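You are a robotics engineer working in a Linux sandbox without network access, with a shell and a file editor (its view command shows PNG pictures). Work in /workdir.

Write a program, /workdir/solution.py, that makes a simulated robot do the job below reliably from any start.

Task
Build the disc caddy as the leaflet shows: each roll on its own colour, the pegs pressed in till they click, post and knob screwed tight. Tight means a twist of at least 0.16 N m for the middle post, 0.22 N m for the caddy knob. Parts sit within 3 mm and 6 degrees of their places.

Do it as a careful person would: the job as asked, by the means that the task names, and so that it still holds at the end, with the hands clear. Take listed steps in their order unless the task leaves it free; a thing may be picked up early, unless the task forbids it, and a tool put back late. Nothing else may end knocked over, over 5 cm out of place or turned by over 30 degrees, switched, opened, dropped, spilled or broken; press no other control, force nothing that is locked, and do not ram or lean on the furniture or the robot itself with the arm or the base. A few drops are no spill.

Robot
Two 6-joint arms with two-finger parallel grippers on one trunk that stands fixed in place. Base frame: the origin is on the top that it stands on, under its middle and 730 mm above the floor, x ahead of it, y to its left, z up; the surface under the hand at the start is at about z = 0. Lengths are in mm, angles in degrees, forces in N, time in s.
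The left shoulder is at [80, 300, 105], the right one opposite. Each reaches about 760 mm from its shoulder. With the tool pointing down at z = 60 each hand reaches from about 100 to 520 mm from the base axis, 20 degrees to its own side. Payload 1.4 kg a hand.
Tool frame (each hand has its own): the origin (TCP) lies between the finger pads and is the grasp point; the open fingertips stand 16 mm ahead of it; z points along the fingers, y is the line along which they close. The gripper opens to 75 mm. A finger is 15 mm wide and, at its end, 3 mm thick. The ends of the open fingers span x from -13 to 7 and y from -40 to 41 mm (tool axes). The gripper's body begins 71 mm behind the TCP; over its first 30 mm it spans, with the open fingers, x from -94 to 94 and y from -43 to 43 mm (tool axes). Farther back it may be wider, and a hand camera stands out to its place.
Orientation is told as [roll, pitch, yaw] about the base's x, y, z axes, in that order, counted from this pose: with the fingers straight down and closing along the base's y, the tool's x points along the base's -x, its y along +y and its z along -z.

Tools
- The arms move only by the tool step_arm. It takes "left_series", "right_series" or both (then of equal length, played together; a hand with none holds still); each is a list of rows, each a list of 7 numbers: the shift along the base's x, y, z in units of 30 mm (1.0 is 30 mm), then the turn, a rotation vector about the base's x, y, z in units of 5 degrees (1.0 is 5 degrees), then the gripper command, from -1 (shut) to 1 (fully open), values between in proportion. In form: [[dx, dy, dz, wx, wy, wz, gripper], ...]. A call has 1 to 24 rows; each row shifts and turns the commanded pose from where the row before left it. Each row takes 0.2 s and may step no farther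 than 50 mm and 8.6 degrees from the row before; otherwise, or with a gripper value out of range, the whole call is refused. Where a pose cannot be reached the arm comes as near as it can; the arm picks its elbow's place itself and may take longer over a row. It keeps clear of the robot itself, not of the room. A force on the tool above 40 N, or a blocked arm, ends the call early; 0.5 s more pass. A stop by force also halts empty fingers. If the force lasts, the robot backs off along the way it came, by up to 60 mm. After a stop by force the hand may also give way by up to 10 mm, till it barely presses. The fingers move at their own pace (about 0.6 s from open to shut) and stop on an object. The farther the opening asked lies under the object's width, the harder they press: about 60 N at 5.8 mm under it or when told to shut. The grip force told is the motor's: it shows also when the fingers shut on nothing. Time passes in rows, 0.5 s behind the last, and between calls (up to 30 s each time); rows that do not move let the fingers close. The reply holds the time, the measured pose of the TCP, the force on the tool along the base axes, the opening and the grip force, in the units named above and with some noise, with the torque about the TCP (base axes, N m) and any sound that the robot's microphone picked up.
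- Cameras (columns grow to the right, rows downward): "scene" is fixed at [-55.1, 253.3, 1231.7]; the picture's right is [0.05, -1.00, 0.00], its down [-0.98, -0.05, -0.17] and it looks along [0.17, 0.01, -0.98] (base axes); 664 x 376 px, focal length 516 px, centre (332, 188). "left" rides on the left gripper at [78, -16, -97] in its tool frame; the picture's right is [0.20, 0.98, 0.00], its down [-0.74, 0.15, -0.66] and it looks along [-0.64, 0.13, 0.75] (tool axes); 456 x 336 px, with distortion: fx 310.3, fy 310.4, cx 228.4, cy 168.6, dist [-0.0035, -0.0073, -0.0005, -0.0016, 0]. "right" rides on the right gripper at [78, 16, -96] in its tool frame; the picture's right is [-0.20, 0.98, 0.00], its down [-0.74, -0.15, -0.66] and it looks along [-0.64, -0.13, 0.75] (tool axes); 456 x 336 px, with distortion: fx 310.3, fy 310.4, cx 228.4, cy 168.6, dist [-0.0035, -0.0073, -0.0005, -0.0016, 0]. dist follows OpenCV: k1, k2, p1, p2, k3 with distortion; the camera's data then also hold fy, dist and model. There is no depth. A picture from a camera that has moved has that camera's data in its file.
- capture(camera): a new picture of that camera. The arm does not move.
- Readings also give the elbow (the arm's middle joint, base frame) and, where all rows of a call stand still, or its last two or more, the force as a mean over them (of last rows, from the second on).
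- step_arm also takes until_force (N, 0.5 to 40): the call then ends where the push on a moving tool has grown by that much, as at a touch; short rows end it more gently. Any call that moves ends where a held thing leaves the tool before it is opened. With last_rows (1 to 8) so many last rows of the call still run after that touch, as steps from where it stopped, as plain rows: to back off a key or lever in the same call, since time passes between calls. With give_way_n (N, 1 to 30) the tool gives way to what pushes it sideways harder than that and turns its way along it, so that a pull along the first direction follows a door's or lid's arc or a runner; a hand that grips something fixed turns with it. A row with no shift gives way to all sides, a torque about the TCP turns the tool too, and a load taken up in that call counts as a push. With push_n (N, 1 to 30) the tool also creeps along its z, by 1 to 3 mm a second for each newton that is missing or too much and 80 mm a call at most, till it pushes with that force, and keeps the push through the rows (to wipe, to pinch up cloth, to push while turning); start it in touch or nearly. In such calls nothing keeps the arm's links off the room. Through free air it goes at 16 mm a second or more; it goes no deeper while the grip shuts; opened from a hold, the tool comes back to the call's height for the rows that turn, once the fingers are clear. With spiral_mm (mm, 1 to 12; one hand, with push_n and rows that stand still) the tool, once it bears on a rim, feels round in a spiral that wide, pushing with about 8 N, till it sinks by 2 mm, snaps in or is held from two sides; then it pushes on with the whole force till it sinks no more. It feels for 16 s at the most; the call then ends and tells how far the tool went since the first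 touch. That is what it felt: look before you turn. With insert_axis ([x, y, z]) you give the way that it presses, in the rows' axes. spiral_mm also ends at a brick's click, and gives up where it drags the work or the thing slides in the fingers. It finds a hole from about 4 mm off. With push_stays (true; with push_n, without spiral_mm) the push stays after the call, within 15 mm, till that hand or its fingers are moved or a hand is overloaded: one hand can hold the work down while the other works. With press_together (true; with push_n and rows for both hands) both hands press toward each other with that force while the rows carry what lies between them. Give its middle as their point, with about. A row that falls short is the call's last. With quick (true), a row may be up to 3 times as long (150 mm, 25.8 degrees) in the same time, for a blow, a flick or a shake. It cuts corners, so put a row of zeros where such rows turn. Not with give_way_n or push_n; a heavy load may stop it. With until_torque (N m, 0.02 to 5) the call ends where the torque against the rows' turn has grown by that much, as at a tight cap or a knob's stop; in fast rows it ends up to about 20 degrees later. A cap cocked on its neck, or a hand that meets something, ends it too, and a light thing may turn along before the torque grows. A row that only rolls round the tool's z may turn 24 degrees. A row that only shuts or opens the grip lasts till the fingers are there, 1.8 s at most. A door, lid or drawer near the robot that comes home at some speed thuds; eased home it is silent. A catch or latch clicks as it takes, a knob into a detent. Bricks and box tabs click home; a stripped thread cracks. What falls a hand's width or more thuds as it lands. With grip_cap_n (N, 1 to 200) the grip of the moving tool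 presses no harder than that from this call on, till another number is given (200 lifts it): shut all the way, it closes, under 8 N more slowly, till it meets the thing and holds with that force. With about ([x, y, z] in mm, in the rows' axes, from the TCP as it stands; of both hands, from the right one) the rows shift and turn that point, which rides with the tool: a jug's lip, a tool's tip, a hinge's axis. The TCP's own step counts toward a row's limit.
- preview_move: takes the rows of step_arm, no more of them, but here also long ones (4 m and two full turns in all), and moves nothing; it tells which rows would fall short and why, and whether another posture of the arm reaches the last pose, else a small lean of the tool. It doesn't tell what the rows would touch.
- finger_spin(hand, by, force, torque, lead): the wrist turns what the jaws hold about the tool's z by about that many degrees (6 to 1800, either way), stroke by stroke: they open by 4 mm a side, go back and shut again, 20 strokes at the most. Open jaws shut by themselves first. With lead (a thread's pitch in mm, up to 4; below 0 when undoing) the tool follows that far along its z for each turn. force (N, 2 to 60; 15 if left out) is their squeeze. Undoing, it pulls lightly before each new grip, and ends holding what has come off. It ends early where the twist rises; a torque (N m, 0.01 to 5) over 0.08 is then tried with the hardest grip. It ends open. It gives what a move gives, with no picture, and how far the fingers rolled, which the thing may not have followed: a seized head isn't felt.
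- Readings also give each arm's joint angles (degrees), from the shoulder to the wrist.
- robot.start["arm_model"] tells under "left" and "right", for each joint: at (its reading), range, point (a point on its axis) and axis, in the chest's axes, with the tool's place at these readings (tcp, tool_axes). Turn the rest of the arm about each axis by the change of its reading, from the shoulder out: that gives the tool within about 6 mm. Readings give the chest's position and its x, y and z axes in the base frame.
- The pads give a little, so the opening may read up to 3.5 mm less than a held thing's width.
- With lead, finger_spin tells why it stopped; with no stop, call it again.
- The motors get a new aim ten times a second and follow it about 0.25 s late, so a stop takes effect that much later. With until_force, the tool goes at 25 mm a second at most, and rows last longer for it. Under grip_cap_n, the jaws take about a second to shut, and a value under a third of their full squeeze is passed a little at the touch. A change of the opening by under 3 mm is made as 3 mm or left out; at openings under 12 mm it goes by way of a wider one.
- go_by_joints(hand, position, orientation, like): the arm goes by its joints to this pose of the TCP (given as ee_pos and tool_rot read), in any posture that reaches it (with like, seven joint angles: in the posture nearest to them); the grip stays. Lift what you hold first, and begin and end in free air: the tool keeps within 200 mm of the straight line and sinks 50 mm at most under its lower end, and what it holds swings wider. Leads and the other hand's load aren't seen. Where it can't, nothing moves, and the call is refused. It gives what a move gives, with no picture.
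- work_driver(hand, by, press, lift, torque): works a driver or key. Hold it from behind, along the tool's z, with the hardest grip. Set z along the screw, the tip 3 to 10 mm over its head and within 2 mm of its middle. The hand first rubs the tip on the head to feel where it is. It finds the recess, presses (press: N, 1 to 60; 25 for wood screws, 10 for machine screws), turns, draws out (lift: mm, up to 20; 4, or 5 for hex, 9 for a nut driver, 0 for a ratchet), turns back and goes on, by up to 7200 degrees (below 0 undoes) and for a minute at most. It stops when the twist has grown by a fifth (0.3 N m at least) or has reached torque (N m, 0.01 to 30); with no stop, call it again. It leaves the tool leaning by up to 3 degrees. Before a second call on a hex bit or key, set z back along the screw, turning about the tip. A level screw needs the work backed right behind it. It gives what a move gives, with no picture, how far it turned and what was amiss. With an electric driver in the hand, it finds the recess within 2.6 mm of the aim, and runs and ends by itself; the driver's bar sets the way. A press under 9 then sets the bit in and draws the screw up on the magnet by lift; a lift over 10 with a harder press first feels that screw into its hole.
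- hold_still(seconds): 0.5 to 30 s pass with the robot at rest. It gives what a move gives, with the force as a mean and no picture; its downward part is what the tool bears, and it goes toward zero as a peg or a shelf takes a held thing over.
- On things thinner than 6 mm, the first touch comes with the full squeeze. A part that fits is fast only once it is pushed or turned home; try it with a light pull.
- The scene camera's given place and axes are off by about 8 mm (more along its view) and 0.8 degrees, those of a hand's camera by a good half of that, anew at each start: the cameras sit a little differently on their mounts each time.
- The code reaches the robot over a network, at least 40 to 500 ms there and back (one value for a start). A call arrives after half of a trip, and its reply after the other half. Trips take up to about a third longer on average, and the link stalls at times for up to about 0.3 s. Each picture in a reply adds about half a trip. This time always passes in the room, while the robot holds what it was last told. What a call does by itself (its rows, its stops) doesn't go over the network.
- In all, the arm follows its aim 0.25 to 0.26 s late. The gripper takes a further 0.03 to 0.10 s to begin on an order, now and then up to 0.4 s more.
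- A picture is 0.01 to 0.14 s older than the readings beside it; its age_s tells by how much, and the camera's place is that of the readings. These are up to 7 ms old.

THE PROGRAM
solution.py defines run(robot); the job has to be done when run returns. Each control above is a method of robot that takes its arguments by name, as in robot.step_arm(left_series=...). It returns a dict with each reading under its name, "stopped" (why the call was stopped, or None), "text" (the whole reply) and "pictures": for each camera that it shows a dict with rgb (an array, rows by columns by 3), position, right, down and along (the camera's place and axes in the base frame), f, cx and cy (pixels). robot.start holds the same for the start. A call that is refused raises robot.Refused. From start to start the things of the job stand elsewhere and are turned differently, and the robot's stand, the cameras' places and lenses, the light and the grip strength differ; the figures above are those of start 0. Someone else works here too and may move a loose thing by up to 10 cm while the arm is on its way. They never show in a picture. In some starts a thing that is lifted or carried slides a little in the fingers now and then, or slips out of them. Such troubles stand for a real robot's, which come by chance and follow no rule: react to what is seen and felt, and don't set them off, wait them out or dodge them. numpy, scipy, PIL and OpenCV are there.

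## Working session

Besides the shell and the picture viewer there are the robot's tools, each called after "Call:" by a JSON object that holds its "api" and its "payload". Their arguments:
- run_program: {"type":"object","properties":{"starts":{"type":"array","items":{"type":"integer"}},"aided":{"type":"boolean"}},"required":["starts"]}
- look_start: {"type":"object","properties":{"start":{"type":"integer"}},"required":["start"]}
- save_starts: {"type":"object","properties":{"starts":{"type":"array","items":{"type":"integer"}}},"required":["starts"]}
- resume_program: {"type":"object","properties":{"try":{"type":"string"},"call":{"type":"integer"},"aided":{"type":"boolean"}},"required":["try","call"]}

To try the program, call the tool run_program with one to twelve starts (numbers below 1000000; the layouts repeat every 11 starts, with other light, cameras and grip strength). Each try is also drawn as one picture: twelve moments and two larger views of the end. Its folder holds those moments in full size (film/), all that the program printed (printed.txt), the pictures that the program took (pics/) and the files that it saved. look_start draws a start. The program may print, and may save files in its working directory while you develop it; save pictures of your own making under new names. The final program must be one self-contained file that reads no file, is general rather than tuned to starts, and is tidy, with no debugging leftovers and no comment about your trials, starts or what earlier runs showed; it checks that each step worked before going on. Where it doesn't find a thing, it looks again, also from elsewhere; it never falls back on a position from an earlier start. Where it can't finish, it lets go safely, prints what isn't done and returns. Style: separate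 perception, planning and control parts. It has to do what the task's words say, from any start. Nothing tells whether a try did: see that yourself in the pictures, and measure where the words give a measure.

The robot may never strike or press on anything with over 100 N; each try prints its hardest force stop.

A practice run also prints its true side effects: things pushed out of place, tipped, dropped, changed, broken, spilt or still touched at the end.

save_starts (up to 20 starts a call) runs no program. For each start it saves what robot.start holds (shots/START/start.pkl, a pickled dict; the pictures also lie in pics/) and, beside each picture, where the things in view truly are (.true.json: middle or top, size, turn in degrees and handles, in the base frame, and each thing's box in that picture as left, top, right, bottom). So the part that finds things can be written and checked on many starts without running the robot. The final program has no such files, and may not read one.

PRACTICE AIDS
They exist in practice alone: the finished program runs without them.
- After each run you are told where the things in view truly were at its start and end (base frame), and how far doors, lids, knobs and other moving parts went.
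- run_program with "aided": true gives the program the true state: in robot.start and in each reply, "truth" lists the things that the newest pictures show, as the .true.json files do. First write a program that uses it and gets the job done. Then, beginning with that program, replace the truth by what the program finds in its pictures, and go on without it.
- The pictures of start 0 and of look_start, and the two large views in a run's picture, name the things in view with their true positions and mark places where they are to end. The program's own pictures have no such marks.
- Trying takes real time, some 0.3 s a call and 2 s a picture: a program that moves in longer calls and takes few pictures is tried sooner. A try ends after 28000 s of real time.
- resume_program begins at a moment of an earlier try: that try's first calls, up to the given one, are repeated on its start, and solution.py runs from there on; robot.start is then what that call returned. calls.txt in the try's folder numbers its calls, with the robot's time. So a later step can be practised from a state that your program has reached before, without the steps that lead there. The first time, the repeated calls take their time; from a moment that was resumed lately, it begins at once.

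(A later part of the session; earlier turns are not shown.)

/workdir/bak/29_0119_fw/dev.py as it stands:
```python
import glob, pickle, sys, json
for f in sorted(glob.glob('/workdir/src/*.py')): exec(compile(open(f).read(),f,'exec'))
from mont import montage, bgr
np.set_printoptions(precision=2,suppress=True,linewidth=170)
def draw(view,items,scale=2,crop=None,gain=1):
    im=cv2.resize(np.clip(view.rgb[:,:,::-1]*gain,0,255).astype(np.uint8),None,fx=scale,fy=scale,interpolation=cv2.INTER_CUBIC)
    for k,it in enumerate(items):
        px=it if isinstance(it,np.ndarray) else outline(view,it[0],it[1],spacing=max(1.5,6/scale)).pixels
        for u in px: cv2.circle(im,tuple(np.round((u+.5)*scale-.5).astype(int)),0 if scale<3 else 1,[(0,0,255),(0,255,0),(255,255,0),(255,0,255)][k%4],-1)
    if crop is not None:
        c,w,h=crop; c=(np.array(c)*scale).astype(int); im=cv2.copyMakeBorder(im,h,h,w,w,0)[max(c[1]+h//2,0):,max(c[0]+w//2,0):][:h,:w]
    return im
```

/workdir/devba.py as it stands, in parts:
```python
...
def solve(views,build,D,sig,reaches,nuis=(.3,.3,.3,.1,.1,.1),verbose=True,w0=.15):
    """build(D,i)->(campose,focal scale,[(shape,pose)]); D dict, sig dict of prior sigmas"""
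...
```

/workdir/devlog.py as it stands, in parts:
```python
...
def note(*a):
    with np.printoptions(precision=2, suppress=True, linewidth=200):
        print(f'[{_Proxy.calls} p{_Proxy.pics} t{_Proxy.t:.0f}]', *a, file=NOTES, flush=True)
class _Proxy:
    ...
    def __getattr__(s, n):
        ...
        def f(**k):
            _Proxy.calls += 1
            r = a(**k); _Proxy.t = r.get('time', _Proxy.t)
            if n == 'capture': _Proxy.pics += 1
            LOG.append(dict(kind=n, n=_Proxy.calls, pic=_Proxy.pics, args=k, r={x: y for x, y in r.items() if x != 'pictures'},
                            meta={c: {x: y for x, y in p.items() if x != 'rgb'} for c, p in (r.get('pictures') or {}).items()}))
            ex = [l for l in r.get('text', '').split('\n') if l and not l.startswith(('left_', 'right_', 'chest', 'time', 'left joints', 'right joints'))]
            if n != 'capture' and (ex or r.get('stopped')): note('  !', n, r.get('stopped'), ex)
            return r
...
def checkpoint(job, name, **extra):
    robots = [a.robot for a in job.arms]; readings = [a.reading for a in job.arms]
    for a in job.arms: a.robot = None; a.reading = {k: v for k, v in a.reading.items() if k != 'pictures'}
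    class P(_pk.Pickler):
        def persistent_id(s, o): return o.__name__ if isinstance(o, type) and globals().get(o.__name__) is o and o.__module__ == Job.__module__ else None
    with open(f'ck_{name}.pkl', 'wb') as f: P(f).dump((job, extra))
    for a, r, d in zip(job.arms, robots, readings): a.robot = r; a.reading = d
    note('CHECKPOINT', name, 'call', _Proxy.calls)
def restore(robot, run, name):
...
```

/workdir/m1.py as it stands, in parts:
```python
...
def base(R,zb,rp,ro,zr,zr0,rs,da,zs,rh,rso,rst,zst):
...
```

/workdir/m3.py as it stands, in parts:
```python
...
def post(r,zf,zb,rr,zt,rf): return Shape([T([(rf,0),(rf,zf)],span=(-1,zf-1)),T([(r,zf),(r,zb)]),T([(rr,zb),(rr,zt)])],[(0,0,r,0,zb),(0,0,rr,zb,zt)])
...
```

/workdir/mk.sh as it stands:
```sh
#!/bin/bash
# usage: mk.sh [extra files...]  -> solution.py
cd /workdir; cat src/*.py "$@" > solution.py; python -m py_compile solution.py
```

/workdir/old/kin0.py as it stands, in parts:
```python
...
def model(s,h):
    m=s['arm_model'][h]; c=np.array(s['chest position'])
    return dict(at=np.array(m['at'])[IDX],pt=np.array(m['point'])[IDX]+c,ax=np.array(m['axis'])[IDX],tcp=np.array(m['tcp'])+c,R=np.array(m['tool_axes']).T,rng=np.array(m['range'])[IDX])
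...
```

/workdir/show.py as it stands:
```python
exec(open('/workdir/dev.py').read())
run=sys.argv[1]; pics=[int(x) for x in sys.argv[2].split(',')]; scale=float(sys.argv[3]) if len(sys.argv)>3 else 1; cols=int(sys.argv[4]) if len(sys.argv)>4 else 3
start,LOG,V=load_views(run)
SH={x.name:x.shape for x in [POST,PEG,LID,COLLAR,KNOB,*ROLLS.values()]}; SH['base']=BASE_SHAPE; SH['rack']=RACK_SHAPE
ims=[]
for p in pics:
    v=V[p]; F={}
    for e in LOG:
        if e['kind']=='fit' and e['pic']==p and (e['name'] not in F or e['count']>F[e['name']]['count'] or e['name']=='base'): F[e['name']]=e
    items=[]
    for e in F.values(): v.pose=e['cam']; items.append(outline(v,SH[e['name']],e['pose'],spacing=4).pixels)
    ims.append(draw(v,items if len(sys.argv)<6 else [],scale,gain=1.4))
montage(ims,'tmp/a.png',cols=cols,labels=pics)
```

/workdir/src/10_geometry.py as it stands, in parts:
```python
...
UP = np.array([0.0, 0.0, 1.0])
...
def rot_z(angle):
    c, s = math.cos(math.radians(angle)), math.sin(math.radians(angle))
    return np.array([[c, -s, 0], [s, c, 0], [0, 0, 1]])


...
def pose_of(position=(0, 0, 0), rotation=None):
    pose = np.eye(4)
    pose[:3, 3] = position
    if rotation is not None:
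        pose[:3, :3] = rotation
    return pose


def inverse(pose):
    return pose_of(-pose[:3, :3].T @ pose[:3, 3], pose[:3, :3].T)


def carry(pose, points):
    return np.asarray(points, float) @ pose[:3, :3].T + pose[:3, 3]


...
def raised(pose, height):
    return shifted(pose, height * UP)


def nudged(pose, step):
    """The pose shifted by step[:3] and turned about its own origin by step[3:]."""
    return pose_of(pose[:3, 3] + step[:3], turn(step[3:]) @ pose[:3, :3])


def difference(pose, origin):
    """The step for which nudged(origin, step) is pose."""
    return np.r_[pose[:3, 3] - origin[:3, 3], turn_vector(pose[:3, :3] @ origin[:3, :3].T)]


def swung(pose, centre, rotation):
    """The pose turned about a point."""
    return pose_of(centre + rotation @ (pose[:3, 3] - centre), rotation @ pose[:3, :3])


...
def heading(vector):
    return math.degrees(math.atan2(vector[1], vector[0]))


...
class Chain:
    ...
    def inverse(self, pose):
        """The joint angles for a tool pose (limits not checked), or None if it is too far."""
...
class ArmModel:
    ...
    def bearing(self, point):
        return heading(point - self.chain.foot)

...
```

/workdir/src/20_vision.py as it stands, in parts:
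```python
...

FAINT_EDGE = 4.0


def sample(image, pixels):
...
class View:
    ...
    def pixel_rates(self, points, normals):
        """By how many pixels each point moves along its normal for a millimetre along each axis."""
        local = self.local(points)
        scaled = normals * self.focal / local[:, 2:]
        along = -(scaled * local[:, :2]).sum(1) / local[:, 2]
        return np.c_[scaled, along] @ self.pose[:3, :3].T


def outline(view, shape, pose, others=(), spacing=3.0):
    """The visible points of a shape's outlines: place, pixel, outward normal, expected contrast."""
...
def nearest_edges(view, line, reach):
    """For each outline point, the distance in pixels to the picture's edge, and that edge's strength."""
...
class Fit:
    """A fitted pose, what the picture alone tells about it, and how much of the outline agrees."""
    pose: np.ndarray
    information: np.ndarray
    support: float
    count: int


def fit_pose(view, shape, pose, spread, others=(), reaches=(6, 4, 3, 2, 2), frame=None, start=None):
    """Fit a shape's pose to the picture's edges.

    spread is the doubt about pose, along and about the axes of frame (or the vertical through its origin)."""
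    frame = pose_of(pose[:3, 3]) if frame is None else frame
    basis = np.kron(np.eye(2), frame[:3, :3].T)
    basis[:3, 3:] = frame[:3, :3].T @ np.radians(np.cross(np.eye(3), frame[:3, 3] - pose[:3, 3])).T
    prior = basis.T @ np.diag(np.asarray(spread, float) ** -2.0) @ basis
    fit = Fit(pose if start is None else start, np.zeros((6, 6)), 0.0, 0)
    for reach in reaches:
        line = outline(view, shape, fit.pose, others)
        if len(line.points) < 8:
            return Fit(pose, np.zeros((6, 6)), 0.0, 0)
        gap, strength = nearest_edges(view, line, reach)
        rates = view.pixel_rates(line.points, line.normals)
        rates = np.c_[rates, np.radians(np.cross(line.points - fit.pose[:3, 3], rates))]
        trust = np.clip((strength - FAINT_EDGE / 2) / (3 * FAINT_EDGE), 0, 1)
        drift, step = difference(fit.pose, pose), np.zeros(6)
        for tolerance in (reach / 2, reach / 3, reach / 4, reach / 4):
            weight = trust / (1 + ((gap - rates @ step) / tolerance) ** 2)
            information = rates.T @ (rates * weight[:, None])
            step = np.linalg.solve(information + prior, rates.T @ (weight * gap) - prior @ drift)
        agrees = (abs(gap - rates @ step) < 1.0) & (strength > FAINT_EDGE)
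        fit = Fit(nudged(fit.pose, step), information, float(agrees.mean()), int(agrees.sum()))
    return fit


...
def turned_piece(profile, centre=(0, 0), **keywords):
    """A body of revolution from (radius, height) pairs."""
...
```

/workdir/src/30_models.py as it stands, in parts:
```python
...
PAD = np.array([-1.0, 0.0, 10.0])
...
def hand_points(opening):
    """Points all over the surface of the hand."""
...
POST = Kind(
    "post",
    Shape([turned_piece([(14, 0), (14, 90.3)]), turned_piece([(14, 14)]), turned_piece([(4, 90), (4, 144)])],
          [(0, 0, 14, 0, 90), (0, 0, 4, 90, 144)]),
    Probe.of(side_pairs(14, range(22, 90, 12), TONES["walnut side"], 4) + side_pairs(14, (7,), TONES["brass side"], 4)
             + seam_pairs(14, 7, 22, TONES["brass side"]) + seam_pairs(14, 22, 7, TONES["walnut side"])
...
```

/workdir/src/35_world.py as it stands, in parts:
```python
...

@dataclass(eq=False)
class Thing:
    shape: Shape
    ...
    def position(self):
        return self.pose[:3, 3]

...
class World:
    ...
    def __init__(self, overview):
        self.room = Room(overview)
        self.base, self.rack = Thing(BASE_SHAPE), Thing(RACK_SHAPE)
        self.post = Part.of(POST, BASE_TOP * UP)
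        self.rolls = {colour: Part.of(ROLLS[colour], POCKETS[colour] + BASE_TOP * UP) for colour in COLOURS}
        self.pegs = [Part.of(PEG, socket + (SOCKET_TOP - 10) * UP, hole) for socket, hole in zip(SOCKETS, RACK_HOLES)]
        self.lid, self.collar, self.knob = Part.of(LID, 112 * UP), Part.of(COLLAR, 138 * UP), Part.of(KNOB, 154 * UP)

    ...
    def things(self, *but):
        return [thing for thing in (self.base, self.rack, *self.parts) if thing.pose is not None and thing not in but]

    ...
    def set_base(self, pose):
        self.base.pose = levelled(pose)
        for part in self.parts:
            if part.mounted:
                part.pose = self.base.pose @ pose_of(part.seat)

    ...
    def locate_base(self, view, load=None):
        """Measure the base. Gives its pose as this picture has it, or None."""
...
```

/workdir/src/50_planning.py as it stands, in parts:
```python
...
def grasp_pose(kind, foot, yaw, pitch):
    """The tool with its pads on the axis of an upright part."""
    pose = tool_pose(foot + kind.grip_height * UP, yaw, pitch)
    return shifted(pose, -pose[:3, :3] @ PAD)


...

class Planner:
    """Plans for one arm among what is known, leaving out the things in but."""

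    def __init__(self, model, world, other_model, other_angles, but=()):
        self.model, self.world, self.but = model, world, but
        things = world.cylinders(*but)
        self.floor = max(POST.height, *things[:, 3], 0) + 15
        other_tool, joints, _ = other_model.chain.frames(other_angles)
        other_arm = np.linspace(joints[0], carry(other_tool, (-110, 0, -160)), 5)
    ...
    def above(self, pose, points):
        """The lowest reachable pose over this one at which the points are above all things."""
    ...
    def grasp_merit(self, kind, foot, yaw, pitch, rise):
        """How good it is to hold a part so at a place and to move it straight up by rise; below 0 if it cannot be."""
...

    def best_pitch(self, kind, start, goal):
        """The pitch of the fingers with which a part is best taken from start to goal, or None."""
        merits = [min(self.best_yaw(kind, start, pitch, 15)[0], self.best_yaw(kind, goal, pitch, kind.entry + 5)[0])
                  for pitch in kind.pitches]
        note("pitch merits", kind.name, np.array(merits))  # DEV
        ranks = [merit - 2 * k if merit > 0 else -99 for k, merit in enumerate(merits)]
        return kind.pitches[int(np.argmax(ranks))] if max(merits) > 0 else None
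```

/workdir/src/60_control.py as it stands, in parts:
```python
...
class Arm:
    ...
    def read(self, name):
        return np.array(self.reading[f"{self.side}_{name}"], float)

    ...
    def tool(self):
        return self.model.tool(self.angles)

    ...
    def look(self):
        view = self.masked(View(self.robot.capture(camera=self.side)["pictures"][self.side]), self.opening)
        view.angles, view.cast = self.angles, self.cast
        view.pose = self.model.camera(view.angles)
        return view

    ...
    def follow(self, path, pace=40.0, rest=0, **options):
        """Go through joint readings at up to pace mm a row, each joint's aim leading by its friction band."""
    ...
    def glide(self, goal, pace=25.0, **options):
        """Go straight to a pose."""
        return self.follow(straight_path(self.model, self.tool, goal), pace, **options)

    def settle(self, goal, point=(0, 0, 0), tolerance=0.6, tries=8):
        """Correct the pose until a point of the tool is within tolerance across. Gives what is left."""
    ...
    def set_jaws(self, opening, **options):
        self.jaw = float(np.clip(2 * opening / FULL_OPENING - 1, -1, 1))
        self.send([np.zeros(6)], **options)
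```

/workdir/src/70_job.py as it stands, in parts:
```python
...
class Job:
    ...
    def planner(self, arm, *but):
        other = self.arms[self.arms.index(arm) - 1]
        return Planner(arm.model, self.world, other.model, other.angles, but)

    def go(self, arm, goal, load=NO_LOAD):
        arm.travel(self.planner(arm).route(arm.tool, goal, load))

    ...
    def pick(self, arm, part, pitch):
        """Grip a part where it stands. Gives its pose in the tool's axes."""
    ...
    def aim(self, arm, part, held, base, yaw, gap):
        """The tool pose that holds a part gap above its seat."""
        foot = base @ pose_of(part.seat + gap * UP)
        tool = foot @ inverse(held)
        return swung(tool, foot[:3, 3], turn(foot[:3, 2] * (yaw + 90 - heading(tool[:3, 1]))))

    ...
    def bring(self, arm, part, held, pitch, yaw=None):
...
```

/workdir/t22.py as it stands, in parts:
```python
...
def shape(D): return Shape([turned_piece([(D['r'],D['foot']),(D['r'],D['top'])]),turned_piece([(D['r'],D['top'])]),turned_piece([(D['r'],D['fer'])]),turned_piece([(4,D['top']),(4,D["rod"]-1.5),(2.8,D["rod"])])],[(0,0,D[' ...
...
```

View /workdir/tmp/a.png

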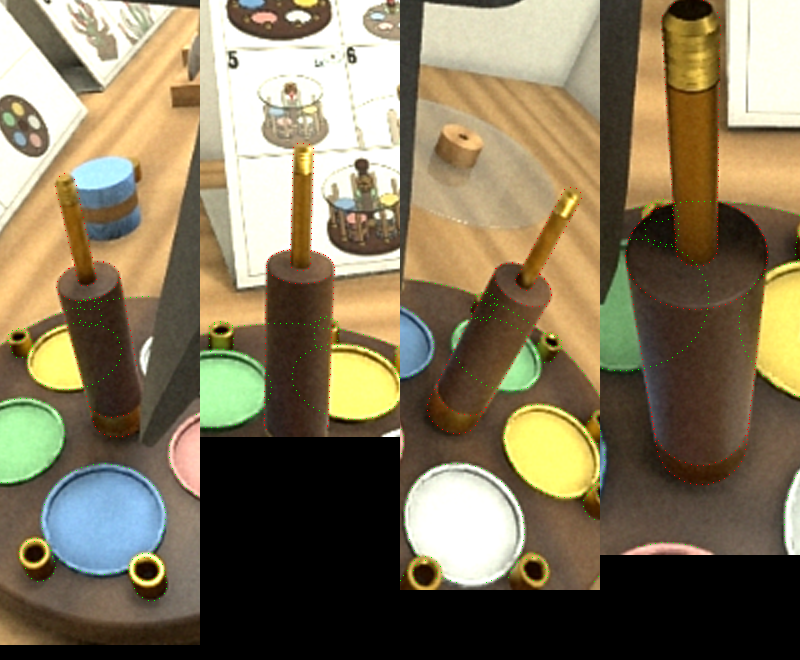

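```bash
cd /workdir && python - <<'E'
s=open('src/30_models.py').read()
s=s.replace("turned_piece([(14, 0), (14, 90.3)]), turned_piece([(14, 14)]), turned_piece([(4, 90), (4, 144)])]","turned_piece([(13.8, 0.3), (13.8, 91.5)]), turned_piece([(13.8, 15.7)]),\n           turned_piece([(4, 91), (4, 141.4), (2.8, 142.9)])]")
s=s.replace("[(0, 0, 14, 0, 90), (0, 0, 4, 90, 144)]","[(0, 0, 13.8, 0, 91.5), (0, 0, 4, 91, 142)]")
open('src/30_models.py','w').write(s)
s=open('src/35_world.py').read()
s=s.replace("112 * UP","114 * UP").replace("138 * UP","140 * UP").replace("154 * UP","156 * UP")
open('src/35_world.py','w').write(s)

s=open('src/20_vision.py').read()
a=s.index("    prior = basis.T"); b=s.index("@dataclass\nclass Piece")
s=s[:a]+'''    prior = np.diag(np.r_[np.zeros(6), EDGE_BIAS ** -2])
    prior[:6, :6] = basis.T @ np.diag(np.asarray(spread, float) ** -2.0) @ basis
    fit = Fit(pose if start is None else start, 0.0, 0)
    for reach in reaches:
        line = outline(view, shape, fit.pose, others)
        if len(line.points) < 8:
            return Fit(pose, 0.0, 0)
        gap, strength = nearest_edges(view, line, reach)
        rates = view.pixel_rates(line.points, line.normals)
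        rates = np.c_[rates, np.radians(np.cross(line.points - fit.pose[:3, 3], rates)), np.ones(len(gap))]
        trust = np.clip((strength - FAINT_EDGE / 2) / (3 * FAINT_EDGE), 0, 1)
        drift, step = np.r_[difference(fit.pose, pose), 0], np.zeros(7)
        for tolerance in (reach / 2, reach / 3, reach / 4, reach / 4):
            weight = trust / (1 + ((gap - rates @ step) / tolerance) ** 2)
            step = np.linalg.solve(rates.T @ (rates * weight[:, None]) + prior, rates.T @ (weight * gap) - prior @ drift)
        agrees = (abs(gap - rates @ step) < 1.0) & (strength > FAINT_EDGE)
        fit = Fit(nudged(fit.pose, step[:6]), float(agrees.mean()), int(agrees.sum()))
    return fit


'''+s[b:]
s=s.replace('''    """A fitted pose, what the picture alone tells about it, and how much of the outline agrees."""
    pose: np.ndarray
    information: np.ndarray
''','''    """A fitted pose, and the share and the number of outline points that agree with the picture."""
    pose: np.ndarray
''').replace("FAINT_EDGE = 4.0\n","FAINT_EDGE = 4.0\nEDGE_BIAS = 0.25\n")
open('src/20_vision.py','w').write(s)

s=open('src/50_planning.py').read()
s=s.replace('''    def best_pitch(''','''    def widest_stroke(self, kind, foot, pitch):
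        """The first and the last yaw of the widest clockwise turn that the hand can give a part."""
        yaws = self.model.bearing(foot) + np.arange(105, -106, -7.5)
        runs = [list(run) for free, run in itertools.groupby(
            yaws, lambda yaw: self.grasp_merit(kind, foot, yaw, pitch, 2) > 0) if free]
        return max(((run[0], run[-1]) for run in runs), key=lambda ends: ends[0] - ends[1], default=(0, 0))

    def best_pitch(''')
s=s.replace('''class Planner:''','''def turning_path(model, start, centre, angle):
    """Joint readings for a turn about the vertical through centre."""
    angles = np.linspace(0, angle, int(abs(angle) / 4) + 2)[1:]
    return [model.angles(swung(start, centre, rot_z(part))) for part in angles]


class Planner:''')
open('src/50_planning.py','w').write(s)
E
cat > x3.py <<'E'
def run(robot):
    job,x=restore(robot,'013_start1','on'); L,R=job.arms; w=job.world; part=w.post; kind=POST
    part.mounted=False; part.pose=w.base.pose@pose_of((0,0,27.6))
    pl=job.planner(L,part)
    opts={p:pl.widest_stroke(kind,part.position,p) for p in (0,4,8,12,16)}; note(opts)
    pitch=max(opts,key=lambda p:opts[p][0]-opts[p][1]-3*p); y0,y1=opts[pitch]
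    L.set_jaws(44); job.go(L,grasp_pose(kind,part.position,y0,pitch))
    def st(tag): note(tag,heading(L.tool[:3,1])-90,carry(L.tool,PAD),L.read('ft_force'),L.read('wrist_torque'),L.opening)
    for i in range(14):
        v=L.look(); b=w.locate_base(v); part.pose=b@pose_of((0,0,part.position[2]))
        f=fit_pose(v,part.shape,part.pose,[.5,.5,3,.1,.1,.01]); note('post',(inverse(b)@f.pose)[:3,3],f.support); part.pose=f.pose
        g=grasp_pose(kind,part.position,y0,pitch); L.settle(g,PAD,.7,4); c=part.position
        L.set_jaws(0,grip_cap_n=15); st('grip')
        stopped=L.follow(turning_path(L.model,L.tool,c,y1-y0),until_torque=0.15); st('turned')
        if stopped: break
        L.set_jaws(40); L.follow(turning_path(L.model,L.tool,c,y0-(heading(L.tool[:3,1])-90)))
    checkpoint(job,'snug',c=c,y0=y0,y1=y1,pitch=pitch)
    w.locate_base(L.look())
E
./mk.sh x3.py devlog.py; sed -n '102,104p' runs/013_start1/calls.txt
```

```text
102 144.4 s step_arm
103 144.5 s capture
104 145.7 s step_arm
```

Call:
{"api": "resume_program", "payload": {"try": "013_start1", "call": 103}}

```text
start 1: the program ran to its end; ended at 281 s after 67 calls; force stops 0; side effects: caddy post is still touched; picture: runs/014_start1/film.png
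truly, at the start (base frame, mm): caddy base middle [271.0, 271.0, 18.0], turned -95.0 degrees; disc roll middle [274.0, -3.0, 24.0], turned 86.0 degrees; disc roll middle [100.0, 146.0, 24.0], turned 88.0 degrees; disc roll middle [259.0, 116.0, 24.0], turned 91.0 degrees; disc roll middle [122.0, 42.0, 24.0], turned 100.0 degrees; disc roll middle [364.0, 59.0, 24.0], turned 64.0 degrees; caddy lid middle [434.0, 539.0, 13.0], turned 82.0 degrees; brass collar middle [376.0, -11.0, 8.0], turned 64.0 degrees; guide peg middle [171.0, 600.0, 48.0], turned 96.0 degrees; guide peg middle [175.0, 561.0, 48.0], turned 96.0 degrees; guide peg middle [179.0, 521.0, 48.0], turned 96.0 degrees; guide peg middle [183.0, 481.0, 48.0], turned 96.0 degrees; guide peg middle [187.0, 441.0, 48.0], turned 96.0 degrees; guide peg middle [219.0, 605.0, 48.0], turned 96.0 degrees; guide peg middle [223.0, 565.0, 48.0], turned 96.0 degrees; guide peg middle [227.0, 526.0, 48.0], turned 96.0 degrees
truly, at the end (base frame, mm): caddy base middle [270.0, 271.0, 18.0], turned -95.0 degrees; disc roll middle [274.0, -3.0, 24.0], turned 86.0 degrees; disc roll middle [100.0, 146.0, 24.0], turned 88.0 degrees; disc roll middle [259.0, 116.0, 24.0], turned 91.0 degrees; disc roll middle [122.0, 42.0, 24.0], turned 100.0 degrees; disc roll middle [364.0, 59.0, 24.0], turned 64.0 degrees; caddy lid middle [434.0, 539.0, 13.0], turned 82.0 degrees; brass collar middle [376.0, -11.0, 8.0], turned 64.0 degrees; guide peg middle [171.0, 600.0, 48.0], turned 96.0 degrees; guide peg middle [175.0, 561.0, 48.0], turned 96.0 degrees; guide peg middle [179.0, 521.0, 48.0], turned 96.0 degrees; guide peg middle [219.0, 605.0, 48.0], turned 96.0 degrees; guide peg middle [223.0, 565.0, 48.0], turned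 96.0 degrees; guide peg middle [227.0, 526.0, 48.0], turned 96.0 degrees; guide peg middle [231.0, 486.0, 48.0], turned 96.0 degrees; middle post middle [270.0, 271.0, 94.0], turned 169.0 degrees
```

```bash
cd /workdir && grep -v "  settle" runs/014_start1/notes.txt | cut -c1-250 
```

```text
[0 p0 t0] {0: (np.float64(97.56205293170234), np.float64(-112.43794706829766)), 4: (np.float64(97.56205293170234), np.float64(-112.43794706829766)), 8: (np.float64(97.56205293170234), np.float64(-112.43794706829766)), 12: (np.float64(97.5620529317023
[5 p1 t152] base [-3.61  1.02 -0.41  0.29  0.34  0.26] 0.85 493
[5 p1 t152] post [-0.11 -0.29 27.64] 0.9395348837209302
[8 p1 t156] grip -262.7048908403186 [274.64 273.02 102.47] [-1.5 -1.  -0.1] [ 0.09 -0.09 -0.02] 27.4
[10 p1 t163] turned -112.48173655444712 [274.47 273.46 101.89] [0.5 1.9 0.3] [-0.08  0.05  0.08] 27.4
[14 p2 t171] base [ 0.14  0.53 -0.39  0.27  0.37  0.27] 0.85 482
[14 p2 t171] post [-0.17 -0.35 26.96] 0.9473684210526315
[15 p2 t173] grip -262.01296874305376 [274.4  273.5  101.79] [-1.  -1.   0.3] [ 0.1  -0.01  0.06] 27.4
[17 p2 t182] turned -112.18479884067929 [273.93 273.09 101.66] [-0.5  2.6  0.1] [-0.07 -0.02  0.13] 27.4
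[21 p3 t190] base [-0.11  0.35 -0.5   0.35  0.4  -0.01] 0.85 483
[21 p3 t190] post [-0.14 -0.31 26.27] 0.9419642857142857
[25 p3 t194] grip -262.7914966007264 [274.45 272.51 101.26] [-0.1  0.5  0.8] [ 0.01 -0.08 -0.02] 27.4
[27 p3 t201] turned -112.59170546902669 [274.3  273.67 100.52] [4.6 0.8 1.9] [0.02 0.29 0.09] 27.4
[31 p4 t209] base [-0.05  0.03 -0.22  0.33  0.32 -0.01] 0.84 485
[31 p4 t209] post [-0.06 -0.21 25.48] 0.9330357142857143
[33 p4 t212] grip -261.8051014686831 [274.44 272.99 101.19] [-2.3 -0.4 -0.1] [-0.03 -0.01 -0.04] 27.4
[35 p4 t219] turned -111.67496584720436 [274.35 273.24 100.5 ] [6.2 0.3 1.8] [-0.07  0.18  0.01] 27.4
[39 p5 t227] base [ 0.73 -0.11 -0.36  0.34  0.22 -0.14] 0.84 489
[39 p5 t227] post [-0.09 -0.23 24.74] 0.9385964912280702
[44 p5 t232] grip -262.41504552747506 [274.58 273.28 101.27] [ 0.3 -0.5 -0.4] [-0.02  0.11  0.  ] 27.4
[46 p5 t240] turned -112.58432747657673 [274.28 273.65 100.69] [-1.5  0.8  0.6] [ 0.04 -0.1   0.04] 27.4
[50 p6 t248] base [-0.58  0.33 -0.57  0.36  0.29  0.23] 0.84 493
[50 p6 t248] post [-0.09 -0.25 23.99] 0.944954128440367
[54 p6 t253] grip -262.4028584369995 [274.43 273.82 100.07] [-1.   0.   0.5] [ 0.03 -0.07 -0.01] 27.4
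[56 p6 t262] turned -112.20032572606928 [273.97 272.68  98.99] [2.3 0.3 0.2] [-0.07 -0.02  0.08] 27.3
[60 p7 t270] base [-0.01 -0.39 -0.33  0.38  0.35 -0.08] 0.84 490
[60 p7 t270] post [-0.18 -0.3  23.35] 0.9393939393939394
[65 p7 t276] grip -262.51041644006546 [274.53 273.18  99.55] [1.6 0.3 0. ] [ 0.01  0.06 -0.01] 27.4
[66 p7 t281]   ! step_arm stopped in row 15 (left hand): the torque grew by the amount asked; the commanded pose is now the measured one ['stopped in row 15 (left hand): the torque grew by the amount asked; the commanded pose is now the measured one'
[66 p7 t281] turned -4.153970727611281 [273.74 273.52  99.23] [0.1 1.3 0.9] [-0.08  0.08 -0.12] 27.4
[66 p7 t281] CHECKPOINT snug call 66
[67 p8 t281] base [-2.    0.27 -0.12  0.03  0.29  0.  ] 0.88 543
[67 p8 t281] real 104.90178990364075 cpu 1.976104027
```

```bash
cd /workdir && cat > x3.py <<'E'
def run(robot):
    job,x=restore(robot,'014_start1','snug'); L,R=job.arms; w=job.world; part=w.post; kind=POST; c=x['c']
    def st(tag):
        note(tag,round(heading(L.tool[:3,1])-90,1),carry(L.tool,PAD),L.read('ft_force'),L.read('wrist_torque'),L.opening)
    def lk():
        v=L.look(); b=w.locate_base(v); f=fit_pose(v,part.shape,b@pose_of((0,0,22.5)),[.5,.5,3,.1,.1,.01]); note('   post',(inverse(b)@f.pose)[:3,3],'base yaw',heading(b[:3,0]))
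    L.set_jaws(0,grip_cap_n=200)
    for i in range(14):
        L.follow(turning_path(L.model,L.tool,c,-6),8,rest=2); st('t')
        if i%3==2: lk()
E
./mk.sh x3.py devlog.py; tail -1 runs/014_start1/calls.txt; sed -i "s/note('  ! '.*//; s/note('  !', n, r.get('stopped'), ex)/note('  !', n, ex)/" devlog.py
```

```text
170 280.7 s capture
```

Call:
{"api": "resume_program", "payload": {"try": "014_start1", "call": 170}}

```text
start 1: the program ran to its end; ended at 307 s after 19 calls; force stops 0; side effects: caddy post is still touched; picture: runs/015_start1/film.png
truly, at the start (base frame, mm): caddy base middle [271.0, 271.0, 18.0], turned -95.0 degrees; disc roll middle [274.0, -3.0, 24.0], turned 86.0 degrees; disc roll middle [100.0, 146.0, 24.0], turned 88.0 degrees; disc roll middle [259.0, 116.0, 24.0], turned 91.0 degrees; disc roll middle [122.0, 42.0, 24.0], turned 100.0 degrees; disc roll middle [364.0, 59.0, 24.0], turned 64.0 degrees; caddy lid middle [434.0, 539.0, 13.0], turned 82.0 degrees; brass collar middle [376.0, -11.0, 8.0], turned 64.0 degrees; guide peg middle [171.0, 600.0, 48.0], turned 96.0 degrees; guide peg middle [175.0, 561.0, 48.0], turned 96.0 degrees; guide peg middle [179.0, 521.0, 48.0], turned 96.0 degrees; guide peg middle [183.0, 481.0, 48.0], turned 96.0 degrees; guide peg middle [187.0, 441.0, 48.0], turned 96.0 degrees; guide peg middle [219.0, 605.0, 48.0], turned 96.0 degrees; guide peg middle [223.0, 565.0, 48.0], turned 96.0 degrees; guide peg middle [227.0, 526.0, 48.0], turned 96.0 degrees
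truly, at the end (base frame, mm): caddy base middle [270.0, 271.0, 18.0], turned -95.0 degrees; disc roll middle [274.0, -3.0, 24.0], turned 86.0 degrees; disc roll middle [100.0, 146.0, 24.0], turned 88.0 degrees; disc roll middle [259.0, 116.0, 24.0], turned 91.0 degrees; disc roll middle [122.0, 42.0, 24.0], turned 100.0 degrees; disc roll middle [364.0, 59.0, 24.0], turned 64.0 degrees; caddy lid middle [434.0, 539.0, 13.0], turned 82.0 degrees; brass collar middle [376.0, -11.0, 8.0], turned 64.0 degrees; guide peg middle [171.0, 600.0, 48.0], turned 96.0 degrees; guide peg middle [175.0, 561.0, 48.0], turned 96.0 degrees; guide peg middle [179.0, 521.0, 48.0], turned 96.0 degrees; guide peg middle [183.0, 481.0, 48.0], turned 96.0 degrees; guide peg middle [219.0, 605.0, 48.0], turned 96.0 degrees; guide peg middle [223.0, 565.0, 48.0], turned 96.0 degrees; guide peg middle [227.0, 526.0, 48.0], turned 96.0 degrees; guide peg middle [231.0, 486.0, 48.0], turned 96.0 degrees
```

```bash
cd /workdir && grep -v "  settle\|] base" runs/015_start1/notes.txt | cut -c1-250 
```

```text
[2 p0 t284] t -7.3 [273.73 272.83  99.35] [-0.1 -0.5  0.5] [0.1  0.08 0.28] 26.8
[3 p0 t285] t -13.2 [273.64 272.79  99.39] [-0.3  0.2  0.3] [-0.12  0.02  0.32] 26.8
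[4 p0 t287] t -17.3 [274.03 272.56  99.42] [-0.6 -0.2  0. ] [0.23 0.   0.52] 26.8
[6 p1 t289] t -24.4 [275.18 272.18  99.19] [2.1 0.6 1.2] [0.02 0.07 0.46] 26.8
[7 p1 t291] t -31.0 [276.03 271.93  99.36] [ 0.6 -0.7  0.8] [ 0.1  -0.02  0.42] 26.8
[8 p1 t292] t -37.1 [276.24 271.59  99.43] [ 1.  -1.5 -0.2] [ 0.16 -0.05  0.54] 26.8
[10 p2 t294] t -44.5 [276.   271.41  99.41] [ 1.2 -1.3  0.5] [ 0.1  -0.08  0.36] 26.8
[11 p2 t296] t -50.3 [275.17 271.31  99.39] [ 1.   0.  -0.2] [-0.03  0.04  0.51] 26.8
[12 p2 t298] t -56.6 [274.15 271.94  99.46] [ 2.3 -0.1  0.2] [-0.06  0.05  0.52] 26.8
[14 p3 t300] t -63.7 [273.93 271.98  99.54] [ 2.8  0.7 -0.2] [-0.07  0.09  0.42] 26.8
[15 p3 t301] t -69.2 [273.96 272.51  99.33] [2.  1.5 0.7] [-0.1   0.03  0.58] 26.8
[16 p3 t303] t -75.5 [273.98 272.45  99.24] [3.  0.9 0.6] [-0.16  0.17  0.49] 26.8
[18 p4 t305] t -82.9 [273.74 272.52  99.15] [3.3 0.4 0.1] [-0.13  0.18  0.4 ] 26.8
[19 p4 t306] t -88.5 [273.49 272.55  99.14] [2.4 1.8 1. ] [-0.18  0.28  0.6 ] 26.8
[19 p4 t306] real 27.74312114715576 cpu 0.895082025
```

```bash
cd /workdir && grep "   post" runs/015_start1/notes.txt | cut -c1-250; cat runs/015_start1/printed.txt | head; python show.py 015_start1 1,2,3,4 1.6 4 raw; python - <<'E'
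import cv2
im=cv2.imread('/workdir/tmp/a.png'); w=im.shape[1]//4
import numpy as np
cv2.imwrite('/workdir/tmp/a.png',np.hstack([im[:,k*w+230:k*w+500] for k in range(4)]))
E
```

```text
[5 p1 t287]    post [-0.13  0.2  22.96] base yaw 30.908138551662574
[9 p2 t292]    post [-0.12  0.2  22.86] base yaw 30.859293458518366
[13 p3 t298]    post [ 0.11  0.34 23.03] base yaw 30.888296488921576
[17 p4 t303]    post [ 0.07  0.23 22.92] base yaw 30.891638768101572
```

View /workdir/tmp/a.png

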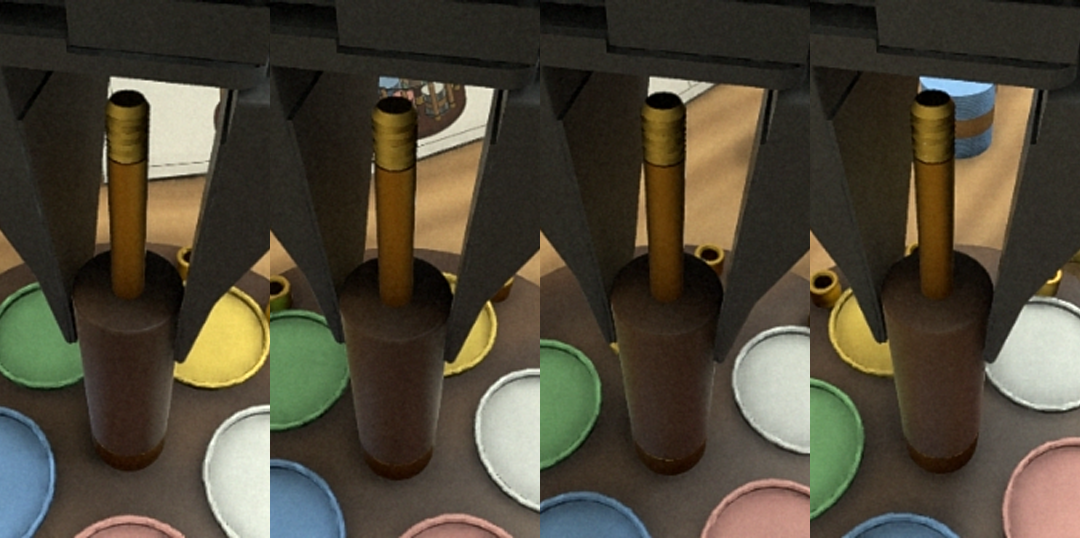

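```bash
cd /workdir && python - <<'E'
s=open('src/30_models.py').read()
s=s.replace("turned_piece([(13.8, 0.3), (13.8, 91.5)]), turned_piece([(13.8, 15.7)]),\n           turned_piece([(4, 91), (4, 141.4), (2.8, 142.9)])]","turned_piece([(13.8, 0.7), (13.8, 92.3)]), turned_piece([(13.8, 16.5)]),\n           turned_piece([(4, 92), (4, 142.2), (2.8, 143.7)])]")
s=s.replace("[(0, 0, 13.8, 0, 91.5), (0, 0, 4, 91, 142)]","[(0, 0, 13.8, 0, 92), (0, 0, 4, 92, 143)]")
open('src/30_models.py','w').write(s)
E
cat > x3.py <<'E'
def run(robot):
    job,x=restore(robot,'014_start1','snug'); L,R=job.arms; w=job.world
    L.set_jaws(44); w.post.mounted=True; w.set_base(w.base.pose)
    for part in w.rolls.values():
        note('=====',part.kind.name)
        seat=carry(w.base.pose,part.seat)
        pitch=job.planner(L,part).best_pitch(part.kind,part.position,seat)
        held=job.pick(L,part,pitch)
        held,base,yaw=job.bring(L,part,held,pitch)
        def st(tag): note(tag,(inverse(base@pose_of(part.seat))@L.tool@held)[:3,3],L.read('ft_force'),L.opening)
        for gap in (7,2,-1,-4):
            L.glide(job.aim(L,part,held,base,yaw,gap),8,rest=1); st('down')
        L.glide(raised(L.tool,0.5)); L.set_jaws(64); part.mounted=True; w.set_base(w.base.pose)
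        v=L.look(); b=w.locate_base(v); f=fit_pose(v,part.shape,b@pose_of(part.seat),[3,3,3,2,2,.01],w.things(part)); note('seated',difference(inverse(b)@f.pose,pose_of(part.seat)),f.support)
    job.go(L,job.planner(L).above(L.tool,hand_points(75)))
    checkpoint(job,'rolls')
E
./mk.sh x3.py devlog.py; tail -1 runs/015_start1/calls.txt
```

```text
189 306.5 s step_arm
```

Call:
{"api": "resume_program", "payload": {"try": "015_start1", "call": 175}}

```text
start 1: the program ran to its end; ended at 481 s after 157 calls; force stops 8, the hardest at 46 N; side effects: none; picture: runs/016_start1/film.png
truly, at the start (base frame, mm): caddy base middle [271.0, 271.0, 18.0], turned -95.0 degrees; disc roll middle [274.0, -3.0, 24.0], turned 86.0 degrees; disc roll middle [100.0, 146.0, 24.0], turned 88.0 degrees; disc roll middle [259.0, 116.0, 24.0], turned 91.0 degrees; disc roll middle [122.0, 42.0, 24.0], turned 100.0 degrees; disc roll middle [364.0, 59.0, 24.0], turned 64.0 degrees; caddy lid middle [434.0, 539.0, 13.0], turned 82.0 degrees; brass collar middle [376.0, -11.0, 8.0], turned 64.0 degrees; guide peg middle [171.0, 600.0, 48.0], turned 96.0 degrees; guide peg middle [175.0, 561.0, 48.0], turned 96.0 degrees; guide peg middle [179.0, 521.0, 48.0], turned 96.0 degrees; guide peg middle [183.0, 481.0, 48.0], turned 96.0 degrees; guide peg middle [187.0, 441.0, 48.0], turned 96.0 degrees; guide peg middle [219.0, 605.0, 48.0], turned 96.0 degrees; guide peg middle [223.0, 565.0, 48.0], turned 96.0 degrees; guide peg middle [227.0, 526.0, 48.0], turned 96.0 degrees
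truly, at the end (base frame, mm): caddy base middle [270.0, 271.0, 18.0], turned -95.0 degrees; disc roll middle [216.0, 276.0, 49.0], turned 132.0 degrees; disc roll middle [249.0, 217.0, 46.0], turned 49.0 degrees; disc roll middle [315.0, 233.0, 46.0], turned 134.0 degrees; disc roll middle [320.0, 301.0, 46.0], turned 161.0 degrees; disc roll middle [256.0, 325.0, 49.0], turned 35.0 degrees; caddy lid middle [434.0, 539.0, 13.0], turned 82.0 degrees; brass collar middle [376.0, -11.0, 8.0], turned 64.0 degrees; guide peg middle [171.0, 600.0, 48.0], turned 96.0 degrees; guide peg middle [175.0, 561.0, 48.0], turned 96.0 degrees; guide peg middle [179.0, 521.0, 48.0], turned 96.0 degrees; guide peg middle [219.0, 605.0, 48.0], turned 96.0 degrees; guide peg middle [223.0, 565.0, 48.0], turned 96.0 degrees; guide peg middle [227.0, 526.0, 48.0], turned 96.0 degrees; guide peg middle [231.0, 486.0, 48.0], turned 96.0 degrees; middle post middle [270.0, 271.0, 94.0], turned 159.0 degrees
```

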